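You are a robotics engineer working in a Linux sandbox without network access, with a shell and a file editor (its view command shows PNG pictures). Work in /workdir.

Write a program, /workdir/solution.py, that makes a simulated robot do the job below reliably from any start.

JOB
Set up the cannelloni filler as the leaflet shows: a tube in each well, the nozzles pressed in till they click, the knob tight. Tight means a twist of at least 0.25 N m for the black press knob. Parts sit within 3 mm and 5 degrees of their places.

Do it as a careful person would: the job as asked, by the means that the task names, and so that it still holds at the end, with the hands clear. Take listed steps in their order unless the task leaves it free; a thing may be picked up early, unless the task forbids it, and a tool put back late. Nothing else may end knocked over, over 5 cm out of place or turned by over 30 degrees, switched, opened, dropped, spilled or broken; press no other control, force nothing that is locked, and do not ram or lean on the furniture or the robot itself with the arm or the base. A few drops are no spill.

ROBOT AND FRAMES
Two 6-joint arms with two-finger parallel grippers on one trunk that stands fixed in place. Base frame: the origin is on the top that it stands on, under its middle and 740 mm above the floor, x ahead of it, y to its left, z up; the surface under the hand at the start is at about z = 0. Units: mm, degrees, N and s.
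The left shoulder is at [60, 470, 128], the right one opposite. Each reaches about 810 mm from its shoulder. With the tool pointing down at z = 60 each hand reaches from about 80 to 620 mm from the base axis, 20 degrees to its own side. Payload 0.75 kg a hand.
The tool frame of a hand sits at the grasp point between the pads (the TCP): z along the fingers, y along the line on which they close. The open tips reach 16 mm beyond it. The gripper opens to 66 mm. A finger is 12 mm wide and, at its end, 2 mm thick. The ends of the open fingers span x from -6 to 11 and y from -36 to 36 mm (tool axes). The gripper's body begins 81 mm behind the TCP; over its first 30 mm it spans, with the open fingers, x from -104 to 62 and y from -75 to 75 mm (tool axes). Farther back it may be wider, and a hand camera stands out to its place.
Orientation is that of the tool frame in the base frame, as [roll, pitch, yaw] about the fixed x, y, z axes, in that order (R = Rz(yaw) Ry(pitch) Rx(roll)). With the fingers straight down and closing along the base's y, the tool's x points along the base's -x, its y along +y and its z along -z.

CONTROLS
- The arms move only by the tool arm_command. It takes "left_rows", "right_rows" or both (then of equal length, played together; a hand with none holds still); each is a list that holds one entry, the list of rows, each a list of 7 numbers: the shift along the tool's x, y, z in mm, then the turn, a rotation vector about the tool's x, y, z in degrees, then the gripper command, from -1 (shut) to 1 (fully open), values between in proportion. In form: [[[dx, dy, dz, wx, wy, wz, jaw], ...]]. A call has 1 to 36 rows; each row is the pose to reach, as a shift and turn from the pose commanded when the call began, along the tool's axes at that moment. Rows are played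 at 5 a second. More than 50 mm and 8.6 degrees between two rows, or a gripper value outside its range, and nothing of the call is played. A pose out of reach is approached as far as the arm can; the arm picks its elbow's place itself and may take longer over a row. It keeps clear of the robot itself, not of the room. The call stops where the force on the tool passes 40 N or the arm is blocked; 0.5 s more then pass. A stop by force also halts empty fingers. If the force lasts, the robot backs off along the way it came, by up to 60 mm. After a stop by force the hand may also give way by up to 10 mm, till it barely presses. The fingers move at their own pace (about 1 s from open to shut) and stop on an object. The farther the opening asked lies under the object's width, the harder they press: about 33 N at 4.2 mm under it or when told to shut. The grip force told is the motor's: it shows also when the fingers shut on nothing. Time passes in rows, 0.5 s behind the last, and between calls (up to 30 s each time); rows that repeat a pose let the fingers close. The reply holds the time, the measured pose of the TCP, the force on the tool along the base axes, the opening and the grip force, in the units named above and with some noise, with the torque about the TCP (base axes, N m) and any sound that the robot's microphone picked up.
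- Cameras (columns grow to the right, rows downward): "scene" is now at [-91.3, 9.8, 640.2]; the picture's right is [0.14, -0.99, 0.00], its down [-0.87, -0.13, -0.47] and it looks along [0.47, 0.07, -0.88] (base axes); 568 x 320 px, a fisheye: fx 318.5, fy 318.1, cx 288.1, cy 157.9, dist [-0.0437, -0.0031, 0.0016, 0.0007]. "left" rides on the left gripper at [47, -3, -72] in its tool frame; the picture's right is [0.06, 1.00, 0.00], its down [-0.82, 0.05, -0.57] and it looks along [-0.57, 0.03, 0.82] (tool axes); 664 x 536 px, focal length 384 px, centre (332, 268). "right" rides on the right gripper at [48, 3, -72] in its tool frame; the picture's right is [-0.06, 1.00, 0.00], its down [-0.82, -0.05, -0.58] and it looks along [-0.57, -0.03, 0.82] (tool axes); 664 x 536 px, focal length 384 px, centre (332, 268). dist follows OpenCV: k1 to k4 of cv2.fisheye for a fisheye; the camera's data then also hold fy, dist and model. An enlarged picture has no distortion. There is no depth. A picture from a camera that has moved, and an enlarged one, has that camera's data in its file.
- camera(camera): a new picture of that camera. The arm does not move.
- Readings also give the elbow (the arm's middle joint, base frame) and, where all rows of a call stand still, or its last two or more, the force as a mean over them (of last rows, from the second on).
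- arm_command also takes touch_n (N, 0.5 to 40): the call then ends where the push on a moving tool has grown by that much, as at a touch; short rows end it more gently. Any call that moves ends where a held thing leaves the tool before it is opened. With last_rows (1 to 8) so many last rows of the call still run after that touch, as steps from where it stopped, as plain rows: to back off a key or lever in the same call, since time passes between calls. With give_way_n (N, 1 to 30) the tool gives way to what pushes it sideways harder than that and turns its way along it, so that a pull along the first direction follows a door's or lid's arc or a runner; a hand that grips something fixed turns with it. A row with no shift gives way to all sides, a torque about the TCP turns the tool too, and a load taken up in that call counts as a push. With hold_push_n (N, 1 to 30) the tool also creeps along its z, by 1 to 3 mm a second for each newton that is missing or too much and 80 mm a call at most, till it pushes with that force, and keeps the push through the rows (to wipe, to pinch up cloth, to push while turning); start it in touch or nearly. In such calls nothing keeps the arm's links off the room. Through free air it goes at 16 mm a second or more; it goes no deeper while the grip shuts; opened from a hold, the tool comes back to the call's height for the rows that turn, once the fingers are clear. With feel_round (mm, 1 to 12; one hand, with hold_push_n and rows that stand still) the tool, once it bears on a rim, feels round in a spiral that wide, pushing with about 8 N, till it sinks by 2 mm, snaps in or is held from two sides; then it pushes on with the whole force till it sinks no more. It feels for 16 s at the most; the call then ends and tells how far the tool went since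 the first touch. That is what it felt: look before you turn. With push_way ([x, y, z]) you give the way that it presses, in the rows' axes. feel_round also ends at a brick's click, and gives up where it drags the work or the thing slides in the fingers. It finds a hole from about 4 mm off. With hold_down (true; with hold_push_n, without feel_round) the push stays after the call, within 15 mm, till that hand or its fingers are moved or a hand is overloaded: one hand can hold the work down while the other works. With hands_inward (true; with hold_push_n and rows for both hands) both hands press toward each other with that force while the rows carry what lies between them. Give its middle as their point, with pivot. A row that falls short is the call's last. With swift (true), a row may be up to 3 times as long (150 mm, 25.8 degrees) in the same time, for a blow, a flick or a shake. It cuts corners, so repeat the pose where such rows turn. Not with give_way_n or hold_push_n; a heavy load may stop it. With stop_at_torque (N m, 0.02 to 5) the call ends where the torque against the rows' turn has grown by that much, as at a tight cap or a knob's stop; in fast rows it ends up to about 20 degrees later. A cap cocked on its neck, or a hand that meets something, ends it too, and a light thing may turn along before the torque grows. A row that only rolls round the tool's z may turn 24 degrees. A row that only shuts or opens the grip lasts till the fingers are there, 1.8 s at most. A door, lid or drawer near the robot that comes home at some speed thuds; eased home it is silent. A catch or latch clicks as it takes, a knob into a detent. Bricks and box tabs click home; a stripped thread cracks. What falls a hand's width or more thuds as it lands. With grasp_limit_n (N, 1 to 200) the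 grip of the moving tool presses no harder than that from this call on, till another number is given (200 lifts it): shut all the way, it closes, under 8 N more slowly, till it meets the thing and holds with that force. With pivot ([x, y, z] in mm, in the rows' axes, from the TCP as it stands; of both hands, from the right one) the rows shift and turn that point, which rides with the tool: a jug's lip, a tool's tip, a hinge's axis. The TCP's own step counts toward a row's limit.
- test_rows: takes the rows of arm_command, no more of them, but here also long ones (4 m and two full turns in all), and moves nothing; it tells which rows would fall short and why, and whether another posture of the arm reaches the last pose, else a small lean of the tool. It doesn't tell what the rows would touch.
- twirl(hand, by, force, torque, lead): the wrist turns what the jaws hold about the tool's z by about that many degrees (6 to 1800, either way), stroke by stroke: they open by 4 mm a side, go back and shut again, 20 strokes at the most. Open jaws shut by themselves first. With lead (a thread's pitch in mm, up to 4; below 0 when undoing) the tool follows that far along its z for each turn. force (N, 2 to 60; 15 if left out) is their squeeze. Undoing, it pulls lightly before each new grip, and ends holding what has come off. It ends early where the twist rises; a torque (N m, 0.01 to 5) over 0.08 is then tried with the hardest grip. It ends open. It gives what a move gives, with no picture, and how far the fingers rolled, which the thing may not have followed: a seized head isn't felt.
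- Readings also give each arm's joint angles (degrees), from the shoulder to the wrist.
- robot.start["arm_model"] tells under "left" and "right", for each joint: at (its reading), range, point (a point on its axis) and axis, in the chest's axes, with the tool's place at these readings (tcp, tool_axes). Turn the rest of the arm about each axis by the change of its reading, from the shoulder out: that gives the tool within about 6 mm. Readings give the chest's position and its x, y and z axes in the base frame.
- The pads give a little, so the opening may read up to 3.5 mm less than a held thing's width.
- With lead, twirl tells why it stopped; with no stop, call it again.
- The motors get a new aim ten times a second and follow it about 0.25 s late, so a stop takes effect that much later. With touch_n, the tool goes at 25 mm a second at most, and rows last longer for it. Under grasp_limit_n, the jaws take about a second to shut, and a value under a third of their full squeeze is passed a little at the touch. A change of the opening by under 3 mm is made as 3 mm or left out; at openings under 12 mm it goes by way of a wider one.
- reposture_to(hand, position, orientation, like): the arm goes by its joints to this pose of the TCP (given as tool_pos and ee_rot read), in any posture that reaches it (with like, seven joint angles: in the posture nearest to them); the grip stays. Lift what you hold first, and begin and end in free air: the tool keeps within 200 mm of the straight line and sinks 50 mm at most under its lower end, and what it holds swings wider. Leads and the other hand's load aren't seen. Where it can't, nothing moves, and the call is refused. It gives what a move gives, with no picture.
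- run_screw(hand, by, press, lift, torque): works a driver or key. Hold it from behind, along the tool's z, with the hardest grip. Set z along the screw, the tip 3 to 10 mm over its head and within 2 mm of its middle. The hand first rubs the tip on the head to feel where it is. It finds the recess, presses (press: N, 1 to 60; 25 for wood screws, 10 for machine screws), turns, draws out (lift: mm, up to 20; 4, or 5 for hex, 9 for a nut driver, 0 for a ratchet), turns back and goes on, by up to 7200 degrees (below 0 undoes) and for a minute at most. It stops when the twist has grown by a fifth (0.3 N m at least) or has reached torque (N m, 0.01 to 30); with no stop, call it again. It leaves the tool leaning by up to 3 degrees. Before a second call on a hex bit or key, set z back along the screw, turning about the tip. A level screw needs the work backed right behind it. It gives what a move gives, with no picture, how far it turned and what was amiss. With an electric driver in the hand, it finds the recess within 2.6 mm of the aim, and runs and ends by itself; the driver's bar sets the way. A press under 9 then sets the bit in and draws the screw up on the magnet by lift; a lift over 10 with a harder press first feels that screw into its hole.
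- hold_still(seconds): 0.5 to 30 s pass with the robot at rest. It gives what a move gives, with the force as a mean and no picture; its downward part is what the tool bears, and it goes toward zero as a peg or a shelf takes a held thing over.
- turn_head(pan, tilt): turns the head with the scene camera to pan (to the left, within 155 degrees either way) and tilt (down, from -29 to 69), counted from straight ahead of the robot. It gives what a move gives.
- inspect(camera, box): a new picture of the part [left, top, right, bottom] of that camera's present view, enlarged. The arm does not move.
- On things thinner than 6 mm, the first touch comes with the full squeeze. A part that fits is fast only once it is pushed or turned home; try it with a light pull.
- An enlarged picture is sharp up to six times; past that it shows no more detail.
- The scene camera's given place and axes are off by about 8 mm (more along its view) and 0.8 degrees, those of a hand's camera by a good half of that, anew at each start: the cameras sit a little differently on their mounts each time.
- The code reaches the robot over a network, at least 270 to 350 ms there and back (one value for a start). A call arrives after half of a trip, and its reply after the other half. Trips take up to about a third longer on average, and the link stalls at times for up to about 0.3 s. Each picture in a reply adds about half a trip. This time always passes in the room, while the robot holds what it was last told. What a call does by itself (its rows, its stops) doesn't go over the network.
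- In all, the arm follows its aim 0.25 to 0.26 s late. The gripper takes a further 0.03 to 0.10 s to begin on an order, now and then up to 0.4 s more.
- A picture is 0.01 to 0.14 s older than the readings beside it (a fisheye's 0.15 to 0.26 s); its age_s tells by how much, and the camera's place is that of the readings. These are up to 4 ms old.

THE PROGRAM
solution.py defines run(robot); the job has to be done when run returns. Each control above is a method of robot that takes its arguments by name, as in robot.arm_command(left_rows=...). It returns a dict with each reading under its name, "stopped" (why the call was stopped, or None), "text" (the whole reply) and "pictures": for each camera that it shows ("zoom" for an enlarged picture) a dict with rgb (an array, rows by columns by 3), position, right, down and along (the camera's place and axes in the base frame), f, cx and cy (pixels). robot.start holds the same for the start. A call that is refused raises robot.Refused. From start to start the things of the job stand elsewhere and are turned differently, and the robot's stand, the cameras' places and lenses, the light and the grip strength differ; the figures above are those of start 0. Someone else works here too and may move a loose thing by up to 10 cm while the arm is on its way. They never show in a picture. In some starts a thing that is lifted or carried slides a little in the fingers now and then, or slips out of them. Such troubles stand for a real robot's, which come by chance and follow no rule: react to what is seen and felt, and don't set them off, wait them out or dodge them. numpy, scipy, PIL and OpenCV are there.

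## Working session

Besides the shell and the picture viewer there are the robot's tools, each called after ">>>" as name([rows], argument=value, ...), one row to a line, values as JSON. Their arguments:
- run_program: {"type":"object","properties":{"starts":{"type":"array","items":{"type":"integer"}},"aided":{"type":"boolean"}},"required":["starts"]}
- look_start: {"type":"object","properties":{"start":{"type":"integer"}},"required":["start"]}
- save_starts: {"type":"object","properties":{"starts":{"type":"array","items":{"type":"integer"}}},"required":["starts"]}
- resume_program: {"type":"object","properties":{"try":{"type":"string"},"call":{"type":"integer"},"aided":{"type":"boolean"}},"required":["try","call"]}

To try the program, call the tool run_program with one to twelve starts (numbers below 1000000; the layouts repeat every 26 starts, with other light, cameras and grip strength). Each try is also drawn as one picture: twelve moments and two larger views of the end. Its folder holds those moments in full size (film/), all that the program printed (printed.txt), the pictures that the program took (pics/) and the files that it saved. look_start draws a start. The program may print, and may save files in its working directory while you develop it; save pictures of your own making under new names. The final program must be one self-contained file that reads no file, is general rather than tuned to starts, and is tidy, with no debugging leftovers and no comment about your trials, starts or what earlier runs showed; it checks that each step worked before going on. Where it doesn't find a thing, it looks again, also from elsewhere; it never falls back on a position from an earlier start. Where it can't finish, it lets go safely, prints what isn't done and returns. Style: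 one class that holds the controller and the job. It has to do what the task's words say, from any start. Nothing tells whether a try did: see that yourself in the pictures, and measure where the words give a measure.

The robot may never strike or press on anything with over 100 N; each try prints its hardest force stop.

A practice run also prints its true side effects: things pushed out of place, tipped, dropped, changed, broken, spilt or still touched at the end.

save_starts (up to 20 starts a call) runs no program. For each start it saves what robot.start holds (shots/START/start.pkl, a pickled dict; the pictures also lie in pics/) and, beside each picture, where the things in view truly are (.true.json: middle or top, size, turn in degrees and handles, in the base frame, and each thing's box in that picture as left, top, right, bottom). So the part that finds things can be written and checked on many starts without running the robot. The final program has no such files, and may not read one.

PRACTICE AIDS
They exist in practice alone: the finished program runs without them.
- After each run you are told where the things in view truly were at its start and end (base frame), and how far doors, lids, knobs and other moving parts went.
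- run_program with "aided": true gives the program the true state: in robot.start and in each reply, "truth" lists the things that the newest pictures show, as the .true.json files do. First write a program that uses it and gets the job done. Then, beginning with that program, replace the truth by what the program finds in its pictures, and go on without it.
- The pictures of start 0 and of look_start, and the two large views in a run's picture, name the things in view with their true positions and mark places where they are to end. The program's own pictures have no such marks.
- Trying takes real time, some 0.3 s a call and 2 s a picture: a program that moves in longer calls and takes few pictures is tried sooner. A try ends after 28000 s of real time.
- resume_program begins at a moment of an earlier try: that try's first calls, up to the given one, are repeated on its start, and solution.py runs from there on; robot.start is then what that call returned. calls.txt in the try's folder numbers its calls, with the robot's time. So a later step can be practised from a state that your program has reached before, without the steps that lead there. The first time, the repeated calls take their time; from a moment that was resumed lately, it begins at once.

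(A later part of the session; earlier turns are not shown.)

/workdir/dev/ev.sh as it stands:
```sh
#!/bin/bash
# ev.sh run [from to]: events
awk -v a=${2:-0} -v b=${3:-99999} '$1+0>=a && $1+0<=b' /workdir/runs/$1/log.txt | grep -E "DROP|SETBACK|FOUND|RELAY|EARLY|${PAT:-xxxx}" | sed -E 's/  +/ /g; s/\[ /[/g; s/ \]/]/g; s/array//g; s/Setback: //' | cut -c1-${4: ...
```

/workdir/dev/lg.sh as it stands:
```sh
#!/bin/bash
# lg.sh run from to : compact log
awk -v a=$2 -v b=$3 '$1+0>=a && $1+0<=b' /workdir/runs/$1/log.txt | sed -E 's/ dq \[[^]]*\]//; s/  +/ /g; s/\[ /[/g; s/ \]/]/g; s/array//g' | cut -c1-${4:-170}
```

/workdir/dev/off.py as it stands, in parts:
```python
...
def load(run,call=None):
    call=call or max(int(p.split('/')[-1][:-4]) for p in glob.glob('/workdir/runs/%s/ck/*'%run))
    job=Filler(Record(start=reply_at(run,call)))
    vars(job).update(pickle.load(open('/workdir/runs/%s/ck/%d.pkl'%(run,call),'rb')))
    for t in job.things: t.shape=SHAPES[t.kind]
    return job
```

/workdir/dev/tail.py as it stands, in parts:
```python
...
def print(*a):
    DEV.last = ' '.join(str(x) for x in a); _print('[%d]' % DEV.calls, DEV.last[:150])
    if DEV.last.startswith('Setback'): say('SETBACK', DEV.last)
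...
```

>>> run_program(starts=[52,53,54,55,56,57,58,59,60,62,63,64], aided=true)

```text
start 52: the program ran to its end; ended at 1158 s after 515 calls; force stops 0; side effects: none; picture: runs/026_start52/film.png
truly, at the start (base frame, mm): cannelloni tube middle [188.0, 134.0, 45.0], turned 156.0 degrees; cannelloni tube middle [390.0, 163.0, 45.0], turned -98.0 degrees; cannelloni tube middle [125.0, 296.0, 45.0], turned -52.0 degrees; cannelloni tube middle [294.0, 418.0, 45.0], turned -144.0 degrees; cannelloni tube middle [296.0, 527.0, 45.0], turned 85.0 degrees; cannelloni tube middle [188.0, 242.0, 45.0], turned 108.0 degrees; black spacer sleeve middle [163.0, -34.0, 48.0], turned 61.0 degrees; white nozzle disc middle [412.0, 295.0, 15.0], turned -95.0 degrees; clear barrel middle [286.0, -401.0, 28.0], turned 29.0 degrees; blue piston middle [435.0, -215.0, 20.0], turned -89.0 degrees; red nozzle middle [108.0, -78.0, 10.0], turned 87.0 degrees; red nozzle middle [486.0, -81.0, 10.0], turned -120.0 degrees; red nozzle middle [483.0, -431.0, 10.0], turned 107.0 degrees; red nozzle middle [554.0, -361.0, 10.0], turned -42.0 degrees; red nozzle middle [303.0, -271.0, 10.0], turned -156.0 degrees; red nozzle middle [181.0, -185.0, 10.0], turned -56.0 degrees
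truly, at the end (base frame, mm): cannelloni tube middle [282.0, -16.0, 59.0], turned -132.0 degrees; cannelloni tube middle [324.0, -41.0, 59.0], turned 127.0 degrees; cannelloni tube middle [282.0, 36.0, 59.0], turned -72.0 degrees; white nozzle disc middle [325.0, 10.0, 125.0], turned -91.0 degrees; clear barrel middle [323.0, 10.0, 145.0], turned -77.0 degrees; blue piston middle [324.0, 10.0, 160.0], turned -20.0 degrees; red nozzle middle [281.0, -14.0, 111.0], turned -146.0 degrees; black press knob middle [325.0, 11.0, 189.0], turned -122.0 degrees; nozzle block middle [265.0, -190.0, 17.0], turned -90.0 degrees
[392] Setback: the knob is not where it was.
[515] The filler is set up.
[515] placed 17 cpu 70 wall 1480

start 53: the program ran to its end; ended at 1051 s after 495 calls; force stops 0; side effects: none; picture: runs/026_start53/film.png
truly, at the start (base frame, mm): cannelloni tube middle [79.0, -54.0, 45.0], turned 173.0 degrees; cannelloni tube middle [312.0, 338.0, 45.0], turned -42.0 degrees; cannelloni tube middle [156.0, 302.0, 45.0], turned -57.0 degrees; cannelloni tube middle [461.0, 287.0, 45.0], turned -176.0 degrees; cannelloni tube middle [255.0, 75.0, 45.0], turned -121.0 degrees; cannelloni tube middle [282.0, 155.0, 45.0], turned -162.0 degrees; black spacer sleeve middle [468.0, -10.0, 48.0], turned 44.0 degrees; white nozzle disc middle [418.0, 157.0, 15.0], turned -90.0 degrees; clear barrel middle [304.0, -600.0, 28.0], turned 115.0 degrees; blue piston middle [413.0, -285.0, 20.0], turned -157.0 degrees; red nozzle middle [164.0, 10.0, 10.0], turned 86.0 degrees; red nozzle middle [162.0, -381.0, 10.0], turned 85.0 degrees; red nozzle middle [80.0, -199.0, 10.0], turned -80.0 degrees; red nozzle middle [356.0, -412.0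, 10.0], turned 116.0 degrees; red nozzle middle [131.0, -136.0, 10.0], turned 156.0 degrees; red nozzle middle [136.0, -203.0, 10.0], turned -64.0 degrees
truly, at the end (base frame, mm): cannelloni tube middle [369.0, -114.0, 59.0], turned 158.0 degrees; cannelloni tube middle [282.0, -66.0, 59.0], turned -27.0 degrees; cannelloni tube middle [325.0, -40.0, 59.0], turned 39.0 degrees; cannelloni tube middle [369.0, -66.0, 59.0], turned -171.0 degrees; cannelloni tube middle [281.0, -115.0, 59.0], turned -75.0 degrees; black spacer sleeve middle [325.0, -89.0, 62.0], turned 71.0 degrees; white nozzle disc middle [325.0, -90.0, 125.0], turned 149.0 degrees; clear barrel middle [324.0, -90.0, 145.0], turned -7.0 degrees; blue piston middle [324.0, -90.0, 160.0], turned -178.0 degrees; red nozzle middle [326.0, -40.0, 111.0], turned 96.0 degrees; red nozzle middle [282.0, -115.0, 111.0], turned 169.0 degrees; red nozzle middle [369.0, -66.0, 111.0], turned 64.0 degrees; red nozzle middle [325.0, -140.0, 111.0], turned -63.0 degrees; red nozzle middle [282.0, -65.0, 111.0], turned 135.0 degrees; red nozzle middle [368.0, -116.0, 111.0], turned -46.0 degrees; black press knob middle [325.0, -90.0, 189.0], turned -12.0 degrees
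[495] The filler is set up.
[495] placed 17 cpu 66 wall 1409

start 54: the program ran to its end; ended at 1219 s after 530 calls; force stops 0; side effects: none; picture: runs/026_start54/film.png
truly, at the start (base frame, mm): cannelloni tube middle [421.0, 455.0, 45.0], turned -173.0 degrees; cannelloni tube middle [187.0, 211.0, 45.0], turned -168.0 degrees; cannelloni tube middle [360.0, 436.0, 45.0], turned 127.0 degrees; cannelloni tube middle [268.0, 380.0, 45.0], turned 0.0 degrees; cannelloni tube middle [278.0, 536.0, 45.0], turned -109.0 degrees; cannelloni tube middle [280.0, 180.0, 45.0], turned 109.0 degrees; black spacer sleeve middle [486.0, 53.0, 48.0], turned 136.0 degrees; white nozzle disc middle [470.0, 255.0, 15.0], turned -82.0 degrees; clear barrel middle [446.0, -449.0, 28.0], turned -125.0 degrees; blue piston middle [441.0, -235.0, 20.0], turned -85.0 degrees; red nozzle middle [107.0, 11.0, 10.0], turned 170.0 degrees; red nozzle middle [194.0, -41.0, 10.0], turned -30.0 degrees; red nozzle middle [156.0, 65.0, 10.0], turned -66.0 degrees; red nozzle middle [150.0, -113.0, 10.0], turned -2.0 degrees; red nozzle middle [463.0, -113.0, 10.0], turned 68.0 degrees; red nozzle middle [97.0, -192.0, 10.0], turned 11.0 degrees
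truly, at the end (base frame, mm): cannelloni tube middle [281.0, -16.0, 59.0], turned 92.0 degrees; cannelloni tube middle [281.0, 35.0, 59.0], turned 96.0 degrees; white nozzle disc middle [324.0, 10.0, 125.0], turned -92.0 degrees; clear barrel middle [323.0, 9.0, 145.0], turned 23.0 degrees; blue piston middle [324.0, 9.0, 160.0], turned -20.0 degrees; red nozzle middle [325.0, 60.0, 111.0], turned 74.0 degrees; red nozzle middle [322.0, -40.0, 111.0], turned -72.0 degrees; red nozzle middle [280.0, -14.0, 111.0], turned -168.0 degrees; red nozzle middle [366.0, -16.0, 111.0], turned -51.0 degrees; red nozzle middle [281.0, 36.0, 111.0], turned 147.0 degrees; black press knob middle [324.0, 10.0, 189.0], turned 159.0 degrees; nozzle block middle [265.0, -190.0, 17.0], turned -90.0 degrees
[530] The filler is set up.
[530] placed 17 cpu 60 wall 1443

start 55: the program ran to its end; ended at 1303 s after 594 calls; force stops 0; side effects: none; picture: runs/026_start55/film.png
truly, at the start (base frame, mm): cannelloni tube middle [297.0, 183.0, 45.0], turned -29.0 degrees; cannelloni tube middle [487.0, 285.0, 45.0], turned 92.0 degrees; cannelloni tube middle [153.0, 366.0, 45.0], turned -111.0 degrees; cannelloni tube middle [208.0, 269.0, 45.0], turned -135.0 degrees; cannelloni tube middle [375.0, 354.0, 45.0], turned 83.0 degrees; cannelloni tube middle [191.0, 48.0, 45.0], turned 81.0 degrees; black spacer sleeve middle [227.0, 189.0, 48.0], turned -63.0 degrees; white nozzle disc middle [425.0, 149.0, 15.0], turned -85.0 degrees; clear barrel middle [270.0, -490.0, 28.0], turned -70.0 degrees; blue piston middle [408.0, -282.0, 20.0], turned -89.0 degrees; red nozzle middle [142.0, -204.0, 10.0], turned 167.0 degrees; red nozzle middle [515.0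, -459.0, 10.0], turned 50.0 degrees; red nozzle middle [162.0, -286.0, 10.0], turned 167.0 degrees; red nozzle middle [477.0, 12.0, 10.0], turned 43.0 degrees; red nozzle middle [295.0, 67.0, 10.0], turned 83.0 degrees; red nozzle middle [542.0, -342.0, 10.0], turned -85.0 degrees
truly, at the end (base frame, mm): cannelloni tube middle [325.0, -39.0, 59.0], turned 75.0 degrees; cannelloni tube middle [282.0, -64.0, 59.0], turned -73.0 degrees; cannelloni tube middle [282.0, -116.0, 59.0], turned -17.0 degrees; white nozzle disc middle [325.0, -90.0, 125.0], turned -149.0 degrees; clear barrel middle [325.0, -91.0, 145.0], turned 173.0 degrees; blue piston middle [325.0, -90.0, 160.0], turned -108.0 degrees; red nozzle middle [326.0, -140.0, 111.0], turned -74.0 degrees; red nozzle middle [369.0, -115.0, 111.0], turned -62.0 degrees; red nozzle middle [282.0, -116.0, 111.0], turned -149.0 degrees; red nozzle middle [281.0, -66.0, 111.0], turned 160.0 degrees; red nozzle middle [324.0, -40.0, 111.0], turned 75.0 degrees; red nozzle middle [368.0, -65.0, 111.0], turned 61.0 degrees; black press knob middle [325.0, -90.0, 189.0], turned -81.0 degrees; nozzle block middle [265.0, -290.0, 17.0], turned -90.0 degrees; filler foot middle [325.0, -90.0, 99.0], turned -90.0 degrees
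[304] Setback: the nozzle is not where it was.
[317] Setback: the nozzle is not where it was.
[594] The filler is set up.
[594] placed 17 cpu 81 wall 1498

start 56: the program ran to its end; ended at 1284 s after 570 calls; force stops 0; side effects: none; picture: runs/026_start56/film.png
truly, at the start (base frame, mm): cannelloni tube middle [128.0, 173.0, 45.0], turned -30.0 degrees; cannelloni tube middle [397.0, 416.0, 45.0], turned 9.0 degrees; cannelloni tube middle [191.0, 478.0, 45.0], turned 31.0 degrees; cannelloni tube middle [215.0, 388.0, 45.0], turned 91.0 degrees; cannelloni tube middle [447.0, 135.0, 45.0], turned 174.0 degrees; cannelloni tube middle [194.0, 229.0, 45.0], turned -132.0 degrees; black spacer sleeve middle [265.0, 400.0, 48.0], turned -96.0 degrees; white nozzle disc middle [445.0, 245.0, 15.0], turned -90.0 degrees; clear barrel middle [295.0, -464.0, 28.0], turned -41.0 degrees; blue piston middle [431.0, -262.0, 20.0], turned -74.0 degrees; red nozzle middle [177.0, 130.0, 10.0], turned -107.0 degrees; red nozzle middle [135.0, -184.0, 10.0], turned -95.0 degrees; red nozzle middle [386.0, -126.0, 10.0], turned -98.0 degrees; red nozzle middle [157.0, -107.0, 10.0], turned -55.0 degrees; red nozzle middle [459.0, 51.0, 10.0], turned 149.0 degrees; red nozzle middle [500.0, -57.0, 10.0], turned 98.0 degrees
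truly, at the end (base frame, mm): cannelloni tube middle [282.0, 36.0, 59.0], turned -177.0 degrees; cannelloni tube middle [325.0, -41.0, 59.0], turned -84.0 degrees; cannelloni tube middle [281.0, -15.0, 59.0], turned -3.0 degrees; white nozzle disc middle [324.0, 10.0, 125.0], turned -90.0 degrees; clear barrel middle [324.0, 9.0, 145.0], turned -150.0 degrees; blue piston middle [325.0, 10.0, 160.0], turned -85.0 degrees; red nozzle middle [368.0, -15.0, 111.0], turned -8.0 degrees; red nozzle middle [324.0, -40.0, 111.0], turned -101.0 degrees; red nozzle middle [281.0, -15.0, 111.0], turned -131.0 degrees; black press knob middle [325.0, 10.0, 189.0], turned 146.0 degrees; nozzle block middle [265.0, -190.0, 17.0], turned -90.0 degrees
[376] Setback: the fingers missed the nozzle.
[570] The filler is set up.
[570] placed 17 cpu 68 wall 1563

start 57: the program ran to its end; ended at 1230 s after 557 calls; force stops 0; side effects: none; picture: runs/026_start57/film.png
truly, at the start (base frame, mm): cannelloni tube middle [308.0, 113.0, 45.0], turned 180.0 degrees; cannelloni tube middle [166.0, 31.0, 45.0], turned -140.0 degrees; cannelloni tube middle [177.0, -53.0, 45.0], turned -126.0 degrees; cannelloni tube middle [216.0, 121.0, 45.0], turned -170.0 degrees; cannelloni tube middle [402.0, 308.0, 45.0], turned 1.0 degrees; cannelloni tube middle [144.0, 161.0, 45.0], turned -41.0 degrees; black spacer sleeve middle [502.0, 308.0, 48.0], turned 63.0 degrees; white nozzle disc middle [421.0, 172.0, 15.0], turned -92.0 degrees; clear barrel middle [430.0, -573.0, 28.0], turned 74.0 degrees; blue piston middle [412.0, -295.0, 20.0], turned -66.0 degrees; red nozzle middle [79.0, -320.0, 10.0], turned 126.0 degrees; red nozzle middle [93.0, -260.0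, 10.0], turned -129.0 degrees; red nozzle middle [172.0, -153.0, 10.0], turned -35.0 degrees; red nozzle middle [387.0, 39.0, 10.0], turned -13.0 degrees; red nozzle middle [145.0, -317.0, 10.0], turned 100.0 degrees; red nozzle middle [154.0, -229.0, 10.0], turned 148.0 degrees
truly, at the end (base frame, mm): cannelloni tube middle [283.0, -114.0, 59.0], turned -89.0 degrees; cannelloni tube middle [369.0, -114.0, 59.0], turned -152.0 degrees; cannelloni tube middle [325.0, -140.0, 59.0], turned -152.0 degrees; cannelloni tube middle [283.0, -65.0, 59.0], turned -131.0 degrees; cannelloni tube middle [324.0, -39.0, 59.0], turned 9.0 degrees; white nozzle disc middle [325.0, -90.0, 125.0], turned 151.0 degrees; clear barrel middle [325.0, -90.0, 145.0], turned -54.0 degrees; blue piston middle [326.0, -90.0, 160.0], turned -86.0 degrees; red nozzle middle [282.0, -66.0, 111.0], turned 149.0 degrees; red nozzle middle [368.0, -65.0, 111.0], turned 47.0 degrees; red nozzle middle [326.0, -140.0, 111.0], turned -70.0 degrees; red nozzle middle [325.0, -40.0, 111.0], turned 159.0 degrees; red nozzle middle [282.0, -116.0, 111.0], turned -156.0 degrees; black press knob middle [325.0, -90.0, 189.0], turned -80.0 degrees; nozzle block middle [265.0, -290.0, 17.0], turned -90.0 degrees; filler foot middle [325.0, -90.0, 99.0], turned -90.0 degrees
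[557] The filler is set up.
[557] placed 17 cpu 70 wall 1513

start 58: the program ran to its end; ended at 1191 s after 524 calls; force stops 0; side effects: none; picture: runs/026_start58/film.png
truly, at the start (base frame, mm): cannelloni tube middle [245.0, 228.0, 45.0], turned -26.0 degrees; cannelloni tube middle [115.0, -116.0, 45.0], turned 5.0 degrees; cannelloni tube middle [249.0, 293.0, 45.0], turned -150.0 degrees; cannelloni tube middle [378.0, 56.0, 45.0], turned 100.0 degrees; cannelloni tube middle [299.0, 114.0, 45.0], turned -50.0 degrees; cannelloni tube middle [490.0, -4.0, 45.0], turned 131.0 degrees; black spacer sleeve middle [418.0, 125.0, 48.0], turned -109.0 degrees; white nozzle disc middle [492.0, 279.0, 15.0], turned -7.0 degrees; clear barrel middle [320.0, -525.0, 28.0], turned -163.0 degrees; blue piston middle [443.0, -277.0, 20.0], turned 77.0 degrees; red nozzle middle [85.0, -247.0, 10.0], turned -164.0 degrees; red nozzle middle [259.0, 48.0, 10.0], turned -26.0 degrees; red nozzle middle [189.0, -114.0, 10.0], turned -172.0 degrees; red nozzle middle [463.0, -104.0, 10.0], turned 148.0 degrees; red nozzle middle [136.0, -332.0, 10.0], turned -161.0 degrees; red nozzle middle [469.0, -442.0, 10.0], turned 31.0 degrees
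truly, at the end (base frame, mm): cannelloni tube middle [280.0, -116.0, 59.0], turned 63.0 degrees; cannelloni tube middle [369.0, -115.0, 59.0], turned -44.0 degrees; cannelloni tube middle [281.0, -64.0, 59.0], turned -104.0 degrees; cannelloni tube middle [326.0, -40.0, 59.0], turned 52.0 degrees; white nozzle disc middle [324.0, -90.0, 125.0], turned 31.0 degrees; clear barrel middle [324.0, -91.0, 145.0], turned 68.0 degrees; blue piston middle [324.0, -90.0, 160.0], turned -104.0 degrees; red nozzle middle [325.0, -140.0, 111.0], turned -51.0 degrees; red nozzle middle [368.0, -115.0, 111.0], turned -54.0 degrees; red nozzle middle [367.0, -65.0, 111.0], turned 64.0 degrees; red nozzle middle [323.0, -40.0, 111.0], turned -173.0 degrees; red nozzle middle [282.0, -116.0, 111.0], turned -156.0 degrees; red nozzle middle [281.0, -66.0, 111.0], turned 138.0 degrees; black press knob middle [325.0, -90.0, 189.0], turned -122.0 degrees; nozzle block middle [265.0, -290.0, 17.0], turned -90.0 degrees; filler foot middle [325.0, -90.0, 99.0], turned -90.0 degrees
[383] Setback: the piston is not where it was.
[524] The filler is set up.
[524] placed 17 cpu 68 wall 1489

start 59: the program ran to its end; ended at 1212 s after 547 calls; force stops 0; side effects: none; picture: runs/026_start59/film.png
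truly, at the start (base frame, mm): cannelloni tube middle [370.0, 54.0, 45.0], turned 155.0 degrees; cannelloni tube middle [200.0, 58.0, 45.0], turned -161.0 degrees; cannelloni tube middle [176.0, 325.0, 45.0], turned -84.0 degrees; cannelloni tube middle [214.0, 276.0, 45.0], turned 113.0 degrees; cannelloni tube middle [406.0, 280.0, 45.0], turned -42.0 degrees; cannelloni tube middle [197.0, 225.0, 45.0], turned -160.0 degrees; black spacer sleeve middle [438.0, 106.0, 48.0], turned 65.0 degrees; white nozzle disc middle [560.0, 250.0, 15.0], turned -78.0 degrees; clear barrel middle [341.0, -482.0, 28.0], turned -34.0 degrees; blue piston middle [444.0, -290.0, 20.0], turned -85.0 degrees; red nozzle middle [466.0, -49.0, 10.0], turned -43.0 degrees; red nozzle middle [69.0, -326.0, 10.0], turned 37.0 degrees; red nozzle middle [508.0, -467.0, 10.0], turned 93.0 degrees; red nozzle middle [479.0, -153.0, 10.0], turned 116.0 degrees; red nozzle middle [196.0, -127.0, 10.0], turned 8.0 degrees; red nozzle middle [264.0, 49.0, 10.0], turned 178.0 degrees
truly, at the end (base frame, mm): cannelloni tube middle [325.0, -140.0, 59.0], turned -115.0 degrees; cannelloni tube middle [367.0, -115.0, 59.0], turned -126.0 degrees; cannelloni tube middle [325.0, -40.0, 59.0], turned 13.0 degrees; cannelloni tube middle [281.0, -116.0, 59.0], turned -125.0 degrees; cannelloni tube middle [368.0, -65.0, 59.0], turned 175.0 degrees; cannelloni tube middle [282.0, -66.0, 59.0], turned -100.0 degrees; white nozzle disc middle [325.0, -90.0, 125.0], turned -90.0 degrees; clear barrel middle [325.0, -89.0, 145.0], turned -156.0 degrees; blue piston middle [325.0, -90.0, 160.0], turned -85.0 degrees; red nozzle middle [369.0, -65.0, 111.0], turned 55.0 degrees; red nozzle middle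 [325.0, -40.0, 111.0], turned 66.0 degrees; red nozzle middle [325.0, -140.0, 111.0], turned -70.0 degrees; red nozzle middle [282.0, -65.0, 111.0], turned 154.0 degrees; red nozzle middle [369.0, -115.0, 111.0], turned -51.0 degrees; red nozzle middle [282.0, -115.0, 111.0], turned -160.0 degrees; black press knob middle [325.0, -90.0, 189.0], turned -35.0 degrees
[190] Setback: the right arm was stopped: stopped in row 6 (right hand): the held thing left the tool; the commanded pose is now the measured one.
[547] The filler is set up.
[547] placed 17 cpu 73 wall 1443

start 60: the program ran to its end; ended at 1452 s after 669 calls; force stops 0; side effects: none; picture: runs/026_start60/film.png
truly, at the start (base frame, mm): cannelloni tube middle [355.0, 375.0, 45.0], turned 64.0 degrees; cannelloni tube middle [412.0, 474.0, 45.0], turned 98.0 degrees; cannelloni tube middle [44.0, 236.0, 45.0], turned 160.0 degrees; cannelloni tube middle [266.0, 426.0, 45.0], turned 133.0 degrees; cannelloni tube middle [272.0, 140.0, 45.0], turned 142.0 degrees; cannelloni tube middle [455.0, 375.0, 45.0], turned -23.0 degrees; black spacer sleeve middle [272.0, 190.0, 48.0], turned -96.0 degrees; white nozzle disc middle [433.0, 234.0, 15.0], turned -91.0 degrees; clear barrel middle [236.0, -397.0, 28.0], turned 17.0 degrees; blue piston middle [443.0, -174.0, 20.0], turned -91.0 degrees; red nozzle middle [124.0, -31.0, 10.0], turned -172.0 degrees; red nozzle middle [484.0, 14.0, 10.0], turned 76.0 degrees; red nozzle middle [480.0, -293.0, 10.0], turned -7.0 degrees; red nozzle middle [168.0, -126.0, 10.0], turned -67.0 degrees; red nozzle middle [390.0, -298.0, 10.0], turned -110.0 degrees; red nozzle middle [378.0, -383.0, 10.0], turned -161.0 degrees
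truly, at the end (base frame, mm): cannelloni tube middle [325.0, -40.0, 59.0], turned -163.0 degrees; cannelloni tube middle [281.0, 34.0, 59.0], turned -50.0 degrees; cannelloni tube middle [283.0, -14.0, 59.0], turned -126.0 degrees; cannelloni tube middle [367.0, -13.0, 59.0], turned -167.0 degrees; white nozzle disc middle [324.0, 11.0, 125.0], turned -90.0 degrees; clear barrel middle [325.0, 10.0, 145.0], turned -134.0 degrees; blue piston middle [324.0, 10.0, 160.0], turned -43.0 degrees; red nozzle middle [281.0, 36.0, 111.0], turned 156.0 degrees; red nozzle middle [324.0, -39.0, 111.0], turned -73.0 degrees; red nozzle middle [368.0, 36.0, 111.0], turned 27.0 degrees; red nozzle middle [368.0, -14.0, 111.0], turned -46.0 degrees; black press knob middle [325.0, 10.0, 189.0], turned -108.0 degrees; nozzle block middle [265.0, -190.0, 17.0], turned -90.0 degrees
[189] Setback: the disc is not where it was.
[239] Setback: the nozzle is not where it was.
[341] Setback: the nozzle does not go in.
[669] The filler is set up.
[669] placed 17 cpu 87 wall 1826

start 62: the program ran to its end; ended at 1131 s after 514 calls; force stops 0; side effects: none; picture: runs/026_start62/film.png
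truly, at the start (base frame, mm): cannelloni tube middle [250.0, 121.0, 45.0], turned 70.0 degrees; cannelloni tube middle [408.0, 51.0, 45.0], turned -21.0 degrees; cannelloni tube middle [387.0, 353.0, 45.0], turned 83.0 degrees; cannelloni tube middle [258.0, 182.0, 45.0], turned 24.0 degrees; cannelloni tube middle [449.0, -20.0, 45.0], turned 12.0 degrees; cannelloni tube middle [110.0, 86.0, 45.0], turned 10.0 degrees; black spacer sleeve middle [167.0, -179.0, 48.0], turned 132.0 degrees; white nozzle disc middle [416.0, 210.0, 15.0], turned 15.0 degrees; clear barrel middle [236.0, -539.0, 28.0], turned 89.0 degrees; blue piston middle [446.0, -273.0, 20.0], turned -96.0 degrees; red nozzle middle [301.0, -409.0, 10.0], turned -47.0 degrees; red nozzle middle [271.0, 33.0, 10.0], turned -9.0 degrees; red nozzle middle [16.0, -249.0, 10.0], turned -111.0 degrees; red nozzle middle [147.0, -251.0, 10.0], turned 140.0 degrees; red nozzle middle [334.0, -254.0, 10.0], turned 114.0 degrees; red nozzle middle [112.0, -128.0, 10.0], turned 171.0 degrees
truly, at the end (base frame, mm): cannelloni tube middle [368.0, -65.0, 59.0], turned 110.0 degrees; cannelloni tube middle [369.0, -115.0, 59.0], turned 100.0 degrees; cannelloni tube middle [281.0, -116.0, 59.0], turned -16.0 degrees; cannelloni tube middle [283.0, -65.0, 59.0], turned 50.0 degrees; cannelloni tube middle [325.0, -141.0, 59.0], turned 54.0 degrees; cannelloni tube middle [325.0, -39.0, 59.0], turned 84.0 degrees; black spacer sleeve middle [325.0, -90.0, 62.0], turned 99.0 degrees; white nozzle disc middle [325.0, -90.0, 125.0], turned -90.0 degrees; clear barrel middle [325.0, -91.0, 145.0], turned -18.0 degrees; blue piston middle [325.0, -90.0, 160.0], turned -103.0 degrees; red nozzle middle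 [325.0, -40.0, 111.0], turned -153.0 degrees; red nozzle middle [368.0, -65.0, 111.0], turned 64.0 degrees; red nozzle middle [282.0, -65.0, 111.0], turned 130.0 degrees; red nozzle middle [369.0, -115.0, 111.0], turned -74.0 degrees; red nozzle middle [282.0, -115.0, 111.0], turned -146.0 degrees; black press knob middle [325.0, -90.0, 189.0], turned -27.0 degrees
[178] Setback: the left arm was stopped: stopped in row 4 (left hand): the held thing left the tool; the commanded pose is now the measured one.
[514] The filler is set up.
[514] placed 17 cpu 69 wall 1437

start 63: the program ran to its end; ended at 1173 s after 535 calls; force stops 0; side effects: none; picture: runs/026_start63/film.png
truly, at the start (base frame, mm): cannelloni tube middle [395.0, 92.0, 45.0], turned 134.0 degrees; cannelloni tube middle [248.0, 336.0, 45.0], turned -177.0 degrees; cannelloni tube middle [84.0, 318.0, 45.0], turned -72.0 degrees; cannelloni tube middle [335.0, 344.0, 45.0], turned -42.0 degrees; cannelloni tube middle [262.0, 159.0, 45.0], turned -154.0 degrees; cannelloni tube middle [71.0, 165.0, 45.0], turned 177.0 degrees; black spacer sleeve middle [128.0, 194.0, 48.0], turned -10.0 degrees; white nozzle disc middle [458.0, 248.0, 15.0], turned -2.0 degrees; clear barrel middle [242.0, -520.0, 28.0], turned 111.0 degrees; blue piston middle [406.0, -271.0, 20.0], turned -97.0 degrees; red nozzle middle [360.0, -488.0, 10.0], turned -173.0 degrees; red nozzle middle [467.0, -112.0, 10.0], turned -52.0 degrees; red nozzle middle [95.0, -285.0, 10.0], turned 81.0 degrees; red nozzle middle [135.0, -47.0, 10.0], turned 155.0 degrees; red nozzle middle [420.0, -557.0, 10.0], turned -115.0 degrees; red nozzle middle [574.0, -361.0, 10.0], turned -32.0 degrees
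truly, at the end (base frame, mm): cannelloni tube middle [282.0, -114.0, 59.0], turned -71.0 degrees; cannelloni tube middle [367.0, -115.0, 59.0], turned -56.0 degrees; cannelloni tube middle [282.0, -65.0, 59.0], turned -123.0 degrees; white nozzle disc middle [325.0, -91.0, 125.0], turned -90.0 degrees; clear barrel middle [325.0, -90.0, 145.0], turned 12.0 degrees; blue piston middle [325.0, -91.0, 160.0], turned -118.0 degrees; red nozzle middle [369.0, -115.0, 111.0], turned -56.0 degrees; red nozzle middle [282.0, -66.0, 111.0], turned 125.0 degrees; red nozzle middle [325.0, -41.0, 111.0], turned 68.0 degrees; red nozzle middle [368.0, -65.0, 111.0], turned 77.0 degrees; red nozzle middle [326.0, -141.0, 111.0], turned -73.0 degrees; red nozzle middle [282.0, -116.0, 111.0], turned -139.0 degrees; black press knob middle [325.0, -90.0, 189.0], turned -122.0 degrees; nozzle block middle [265.0, -290.0, 17.0], turned -90.0 degrees; filler foot middle [325.0, -90.0, 99.0], turned -90.0 degrees
[535] The filler is set up.
[535] placed 17 cpu 64 wall 1410

start 64: the program ran to its end; ended at 1314 s after 578 calls; force stops 0; side effects: none; picture: runs/026_start64/film.png
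truly, at the start (base frame, mm): cannelloni tube middle [175.0, 151.0, 45.0], turned 114.0 degrees; cannelloni tube middle [269.0, 71.0, 45.0], turned -174.0 degrees; cannelloni tube middle [244.0, 225.0, 45.0], turned -79.0 degrees; cannelloni tube middle [118.0, 355.0, 45.0], turned 170.0 degrees; cannelloni tube middle [104.0, 39.0, 45.0], turned -144.0 degrees; cannelloni tube middle [328.0, 135.0, 45.0], turned -163.0 degrees; black spacer sleeve middle [312.0, 241.0, 48.0], turned -135.0 degrees; white nozzle disc middle [482.0, 259.0, 15.0], turned 9.0 degrees; clear barrel middle [250.0, -526.0, 28.0], turned -63.0 degrees; blue piston middle [405.0, -292.0, 20.0], turned -90.0 degrees; red nozzle middle [102.0, -166.0, 10.0], turned -60.0 degrees; red nozzle middle [204.0, 35.0, 10.0], turned 111.0 degrees; red nozzle middle [57.0, -333.0, 10.0], turned -168.0 degrees; red nozzle middle [189.0, -326.0, 10.0], turned 96.0 degrees; red nozzle middle [114.0, -280.0, 10.0], turned -168.0 degrees; red nozzle middle [84.0, -107.0, 10.0], turned 7.0 degrees
truly, at the end (base frame, mm): cannelloni tube middle [231.0, -66.0, 59.0], turned 15.0 degrees; cannelloni tube middle [319.0, -114.0, 59.0], turned -158.0 degrees; cannelloni tube middle [233.0, -115.0, 59.0], turned -80.0 degrees; white nozzle disc middle [275.0, -90.0, 125.0], turned -90.0 degrees; clear barrel middle [275.0, -89.0, 145.0], turned -164.0 degrees; blue piston middle [275.0, -90.0, 160.0], turned -97.0 degrees; red nozzle middle [318.0, -65.0, 111.0], turned 55.0 degrees; red nozzle middle [319.0, -115.0, 111.0], turned -51.0 degrees; red nozzle middle [232.0, -65.0, 111.0], turned 119.0 degrees; red nozzle middle [275.0, -40.0, 111.0], turned 105.0 degrees; red nozzle middle [275.0, -140.0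, 111.0], turned -76.0 degrees; red nozzle middle [232.0, -115.0, 111.0], turned 171.0 degrees; black press knob middle [275.0, -90.0, 189.0], turned 89.0 degrees; nozzle block middle [261.0, -290.0, 17.0], turned -94.0 degrees; leaflet middle [584.0, -91.0, 133.0], turned -90.0 degrees; filler foot middle [275.0, -90.0, 99.0], turned -90.0 degrees
[578] The filler is set up.
[578] placed 17 cpu 76 wall 1550
```

```bash
cd /workdir && PAT='SURVEY' bash dev/ev.sh 026_start64 0 999 200; grep -h SURVEY runs/023_start12/log.txt | cut -c1-100; python - <<'E'
import pickle,glob
last=None
for f in sorted(glob.glob('/workdir/runs/026_start64/tape/*.pkl')):
    r=pickle.load(open(f,'rb')); r=r if isinstance(r,dict) else r[3]
    for t in r.get('truth') or []:
        if 'block' in t['name']:
            k=(tuple(t['centre']),t.get('yaw',t.get('turn')))
            if k!=last: print(f[-8:],t); last=k
E
```

```text
 8 SURVEY bas[272 -94 18] lea[488 -96 -1] blo[256 -292 18] dis[477 252 14] pis[400 -295 20] bar[247 -530 27] tub[171 146 45] tub[266 67 45] tub[241 220 45] tub[115 348 45] tub[325 130 45] tub[102 36 4
 36 SURVEY bas[277 -91 20] lea[492 -92 3] blo[262 -291 18] dis[484 259 15] pis[406 -293 20] bar[252 -528 28] tub[273 71 45] tub[177 151 45] tub[247 226 45] tub[120 357 45] tub[331 135 45] tub[106 39 4
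 36 EARLY nozzle 1.0s right [198.8 54.3 5.5] tilt 62 cost 13.0 [154.8 -15.2 5.5]
249 PLAN nozzle 1.8s ('right', ([123.6, -170.3, 5.4]), 'tilt 77', 'cost 11.1', 'RELAY', ([125.2, 15.2, 5.5]))
290 PLAN nozzle 1.9s ('right', ([208.9, -319.5, 5.4]), 'tilt 77', 'cost 11.6', 'RELAY', ([125.2, 15.2, 5.5]))
332 PLAN nozzle 1.7s ('right', ([107.5, -105. , 5.5]), 'tilt 77', 'cost 13.2', 'RELAY', ([125.2, 15.2, 5.5]))
377 PLAN nozzle 1.4s ('right', ([37.4, -340.3, 5.5]), 'tilt 30', 'cost 16.5', 'RELAY', ([340.9, 90. , 5.5]))
  8 SURVEY bas[ 280 -101   19] lea[ 497 -103    0] blo[ 266 -301   18] dis[486 246  14] pis[ 410 -30
 37 SURVEY bas[277 -90  20] lea[493 -92   1] blo[ 262 -291   18] dis[484 259  15] pis[ 407 -293   20
288 SURVEY bas[277 -90  20] lea[493 -92   1] blo[ 262 -291   18] pis[ 407 -293   20] bar[ 252 -527  
470 SURVEY bas[277 -90  20] lea[493 -92   1] blo[ 262 -291   18] pis[ 407 -293   19] bar[277 -91 146
499 SURVEY bas[277 -90  20] lea[493 -92   1] blo[ 262 -291   18] pis[ 407 -293   19] bar[277 -88 146
526 SURVEY bas[277 -90  20] lea[493 -92   1] blo[ 262 -291   18] pis[ 407 -293   19] bar[277 -89 146
553 SURVEY bas[277 -90  20] lea[493 -92   1] blo[ 262 -291   18] pis[ 407 -293   19] bar[277 -89 146
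583 SURVEY bas[277 -90  20] lea[493 -92   1] blo[ 262 -291   18] pis[ 407 -293   19] bar[277 -89 147
609 SURVEY bas[277 -90  20] lea[493 -92   1] blo[ 262 -291   18] pis[ 407 -293   19] bar[279 -90 146
634 SURVEY bas[277 -90  20] lea[493 -92   1] blo[ 262 -291   18] pis[ 407 -293   19] bar[277 -89 146
```

```bash
cd /workdir && bash dev/ev.sh 026_start60; bash dev/lg.sh 026_start60 240 275 170 | cut -c1-170
```

```text
189 FOUND disc [451.4 301.3 16.1] tilt 0 look_round 0s
189 SETBACK the disc is not where it was.
193 FOUND disc [456.1 320.7 15.5] tilt 0 survey 3s
239 SETBACK the nozzle is not where it was.
245 FOUND nozzle [479.5 14.9 10.6] tilt 77 search 1s
341 SETBACK the nozzle does not go in.
452 PLAN nozzle 0.3s ('left', ([98.9, -36.7, 5.5]), 'tilt 62', 'cost 14.7', 'RELAY', ([140. , -20.9, 5.5]))
240 park/cross l 18 pad [369.6 420.3 289.9] err [-1. 0.1 -0.1] F [6.5 -1.4 3.6] w 38.0 0.0
243 SURVEY bas[321 10 20] lea[531 -6 3] blo[263 -191 18] pis[441 -172 20] bar[237 -399 28] noz[165 -128 10] noz[120 -33 10] noz[390 -298 10] noz[380 -383 10] kno[526 -359
244 travel/cross l 33 pad [448.1 96.8 198.6] err [-0.3 -0.4 -0.3] F [-5.6 4.9 -1.7] w 66.0 0.2
245 CAND on_table nozzle [480 15 11] t77 sh0.86 n103 q0.89;
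245 FOUND nozzle [479.5 14.9 10.6] tilt 77 search 1s
245 TRUTH dis[325 10 125] t0 noz[124 -31 10] t77 noz[484 14 10] t77 noz[327 -40 111] t0 noz[168 -126 10] t77 noz[390 -298 10] t77 noz[378 -383 10] t77
245 ADVANCE nozzle cpu 63 wall 601
245 PLAN nozzle 0.3s ('right', ([382.9, -317.4, 5.5]), 'tilt 39', 'cost 8.1', 'slot', ([25. , -43.3, -20.]))
246 park/cross l 33 pad [370.7 420.5 289.7] err [0.1 0.4 -0.4] F [6.6 -1.5 2.8] w 66.0 0.0
247 travel/cross r 20 pad [405.9 -255.2 50.1] err [1.4 0.7 0.5] F [-5.3 -4.7 -0.1] w 37.6 0.2
248 fit refit nozzle share 0.89 n 83 [-3.2 -2.9 -1.3 0. -0. -0.2]
248 fit refit nozzle share 0.80 n 81 [-3.1 -0.8 -0.5 -0.1 0.2 -4.1]
249 pick/glide r 4 pad [396.5 -269.8 33.] err [-0.9 0.1 -0.3] F [7.8 7.3 -2.4] w 37.6 0.0
250 pick/glide r 6 pad [393.1 -285. 12.8] err [1. -0. 0.] F [6.8 5.8 -2.7] w 37.6 0.1
251 settle/nudge r 3 pad [391.6 -285.7 12.6] err [-0.5 -0.7 -0.2] F [6.9 4.3 -1.8] w 37.6 0.0
252 pick/set_jaws r 3 pad [391.6 -285.7 12.6] err [0. 0. 0.] F [3.7 3.1 0.3] w 22.4 32.4
253 lift/glide r 6 pad [390.7 -286.5 37.6] err [-0.9 -0.8 -0.1] F [0.2 -0.2 -5.3] w 22.4 31.8
254 fit measure_grip nozzle share 0.93 n 100 [0.6 0.1 -1.2 -0.1 0.3 -0.1]
255 travel/cross r 20 pad [365. -10.3 170.4] err [-0.2 1.9 2.1] F [1.1 1.4 2.7] w 22.4 32.2
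256 fit measure_grip nozzle share 0.85 n 92 [-0.1 -0. 0.3 -0.1 0.2 -0.1]
256 fit measure_disc disc share 0.93 n 209 [-0.1 0.4 0.1 0.4 -0.1 0.2]
257 put/glide r 4 pad [364.4 -12.5 157.2] err [-0.8 -0.5 -2.3] F [11.4 10.4 1.4] w 22.4 32.1
258 settle/nudge r 3 pad [365.6 -12.7 159.7] err [0.8 -0.6 0.2] F [1.6 1.2 -2.9] w 22.4 31.7
258 skew 2.3
259 lower/nudge r 6 pad [366.2 -11.2 147.5] err [0.4 0.3 1.] F [-8.3 -7.5 -2.4] w 22.4 31.7
260 lower/glide r 6 pad [365.3 -12.3 126.5] err [0.1 -0.3 1.5] F [8.2 8. 0.1] w 22.4 32.1
261 press/push r 4 pad [364.2 -13.2 124.5] err [-0.9 -1.3 -0.5] F [3.8 2.9 4.] w 22.4 31.9
262 press/push r 4 pad [363.6 -14.1 123.8] err [-1.6 -2.1 -1.2] F [-1.7 -1.9 9.4] w 22.4 31.7
263 press/push r 4 pad [363.6 -14.2 123.6] err [-1.6 -2.3 -1.4] F [-3. -0.9 12.1] w 22.4 31.9
264 press/push r 4 pad [363.6 -14.2 123.4] err [-1.6 -2.3 -1.6] F [0.2 0.3 16.9] w 22.4 31.6
265 press/push r 4 pad [363.7 -14.2 123.4] err [-1.5 -2.3 -1.6] F [-3.8 -4. 18.8] w 22.4 31.9
266 press/push r 4 pad [363.7 -14.2 123.4] err [-1.5 -2.3 -1.6] F [-0.4 0. 23.5] w 22.4 32.1
267 press/push r 4 pad [363.7 -14.1 123.3] err [-1.5 -2.2 -1.7] F [1.4 -0.6 25.6] w 22.4 31.8
268 press/push r 4 pad [363.8 -14. 123.3] err [-1.4 -2.1 -1.7] F [2. -1.1 26.] w 22.4 32.0
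269 press/push r 4 pad [364.5 -12.8 125.4] err [-0.6 -0.8 0.4] F [9.1 7.8 1.3] w 22.4 31.9
270 put/glide r 7 pad [364.4 -12.6 169.4] err [-0.7 -0.7 0.9] F [-8.6 -8. -3.] w 22.4 31.8
271 fit measure_grip nozzle share 0.88 n 94 [0. 0. -0. 0. -0.2 0.]
271 fit measure_disc disc share 0.94 n 217 [-0.2 0.2 -0.8 0.5 0.1 -1.6]
272 put/glide r 5 pad [365.7 -12.9 157.7] err [1.2 0.4 -0.8] F [11.4 7.9 1.1] w 22.4 31.6
273 settle/nudge r 3 pad [364.5 -13.9 157.7] err [-0. -0.6 -0.] F [10.3 10.3 -0.1] w 22.4 32.2
273 skew 0.7
274 lower/nudge r 6 pad [365.7 -11.8 147.2] err [0.6 1. 1.7] F [-4.8 -3.7 0.2] w 22.4 32.1
275 lower/glide r 6 pad [364.1 -13. 125.3] err [-0.4 0.4 1.4] F [9. 8.6 0.7] w 22.4 31.9
```

```bash
cd /workdir && cat > dev/snap.py <<'E'
import sys,re,glob,pickle
for run in sorted(sum([glob.glob('/workdir/runs/'+p) for p in sys.argv[1:]],[])):
    out=[];k=0;prev=None;done=False
    for l in open(run+'/log.txt'):
        if 'press/push' in l:
            n=int(l.split()[0])
            if prev!=n-1:
                if prev and not done: out.append('X%s'%lastF)
                k=0; done=False; lastF=0
            prev=n; k+=1
            r=pickle.load(open(run+'/tape/%04d.pkl'%n,'rb'))[3]; h='left' if l.split()[2]=='l' else 'right'
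            F=r[h+'_ft_force'][2]; lastF=max(lastF,round(F))
            if 'snap' in (r.get('heard') or ''): out.append('%s%d:%.0f'%(h[0],k,F)); done=True
    print(run.split('/')[-1],' '.join(out))
E
python dev/snap.py '025*' '026*'; bash dev/lg.sh 026_start60 276 372 150 | grep -E "press/push|PLAN|SETB" | cut -c1-130 | awk 'NR%9==8 || NR>45'
```

```text
025_start27 l5:23 r5:24 l2:18 r3:17 r2:17 r3:22
025_start28 r2:15 r2:20 l2:15 l5:17 l2:17 l3:24
025_start32 r3:20 l5:18 r2:19 r3:20 l4:16
025_start33 r2:17 r2:15 l3:16 r2:14 l6:21 l2:19
025_start34 l5:19 r3:19 r5:22 l3:21 r4:20 l2:17
025_start35 r3:21 r3:21 l3:22 r3:21 r3:21 l4:26
026_start52 r4:17 r5:19 l3:18 r3:17 r5:22 l4:17
026_start53 l5:19 r3:20 r2:15 r4:19 l3:18 r2:16
026_start54 r3:22 l3:18 r4:16 l4:18 r3:21 r5:21
026_start55 r3:18 r3:21 l3:14 r2:18 l2:17 l3:22
026_start56 l3:20 l2:18 r3:22 r5:20 l3:21 r3:20
026_start57 l5:19 r2:15 r3:18 r4:22 l2:17 l3:24
026_start58 r3:20 l5:18 r5:18 r2:12 r3:19 r2:17
026_start59 r2:19 l6:22 r2:16 r2:19 r4:23 l2:18
026_start60 r3:18 X26 X26 X25 X33 X23 l2:16 r3:20 l4:18 r3:23 l2:15
026_start62 r3:24 l4:22 r4:21 r4:25 r6:18 r3:21
026_start63 r2:18 r2:19 r2:13 l4:20 l2:16 l3:20
026_start64 r4:26 r2:17 l4:20 l3:21 l6:20 l3:25
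283 press/push r 4 pad [363.8 -14.4 123.1] err [-0.7 -1. -0.8] F [-1.7 -1.8 25.5] w 22.4 32.2
304 press/push r 4 pad [363.7 -14.4 123.1] err [-1. 1.5 -0.9] F [-4.1 -1.6 23.8] w 22.4 31.7
322 press/push r 4 pad [364. -14. 123.] err [-0.9 0.5 -1.3] F [-7.3 -7.3 30.9] w 22.4 31.7
339 press/push r 4 pad [363.5 -15. 123.2] err [2.2 -0.6 -0.8] F [-1.5 0.8 23.3] w 22.4 32.1
```

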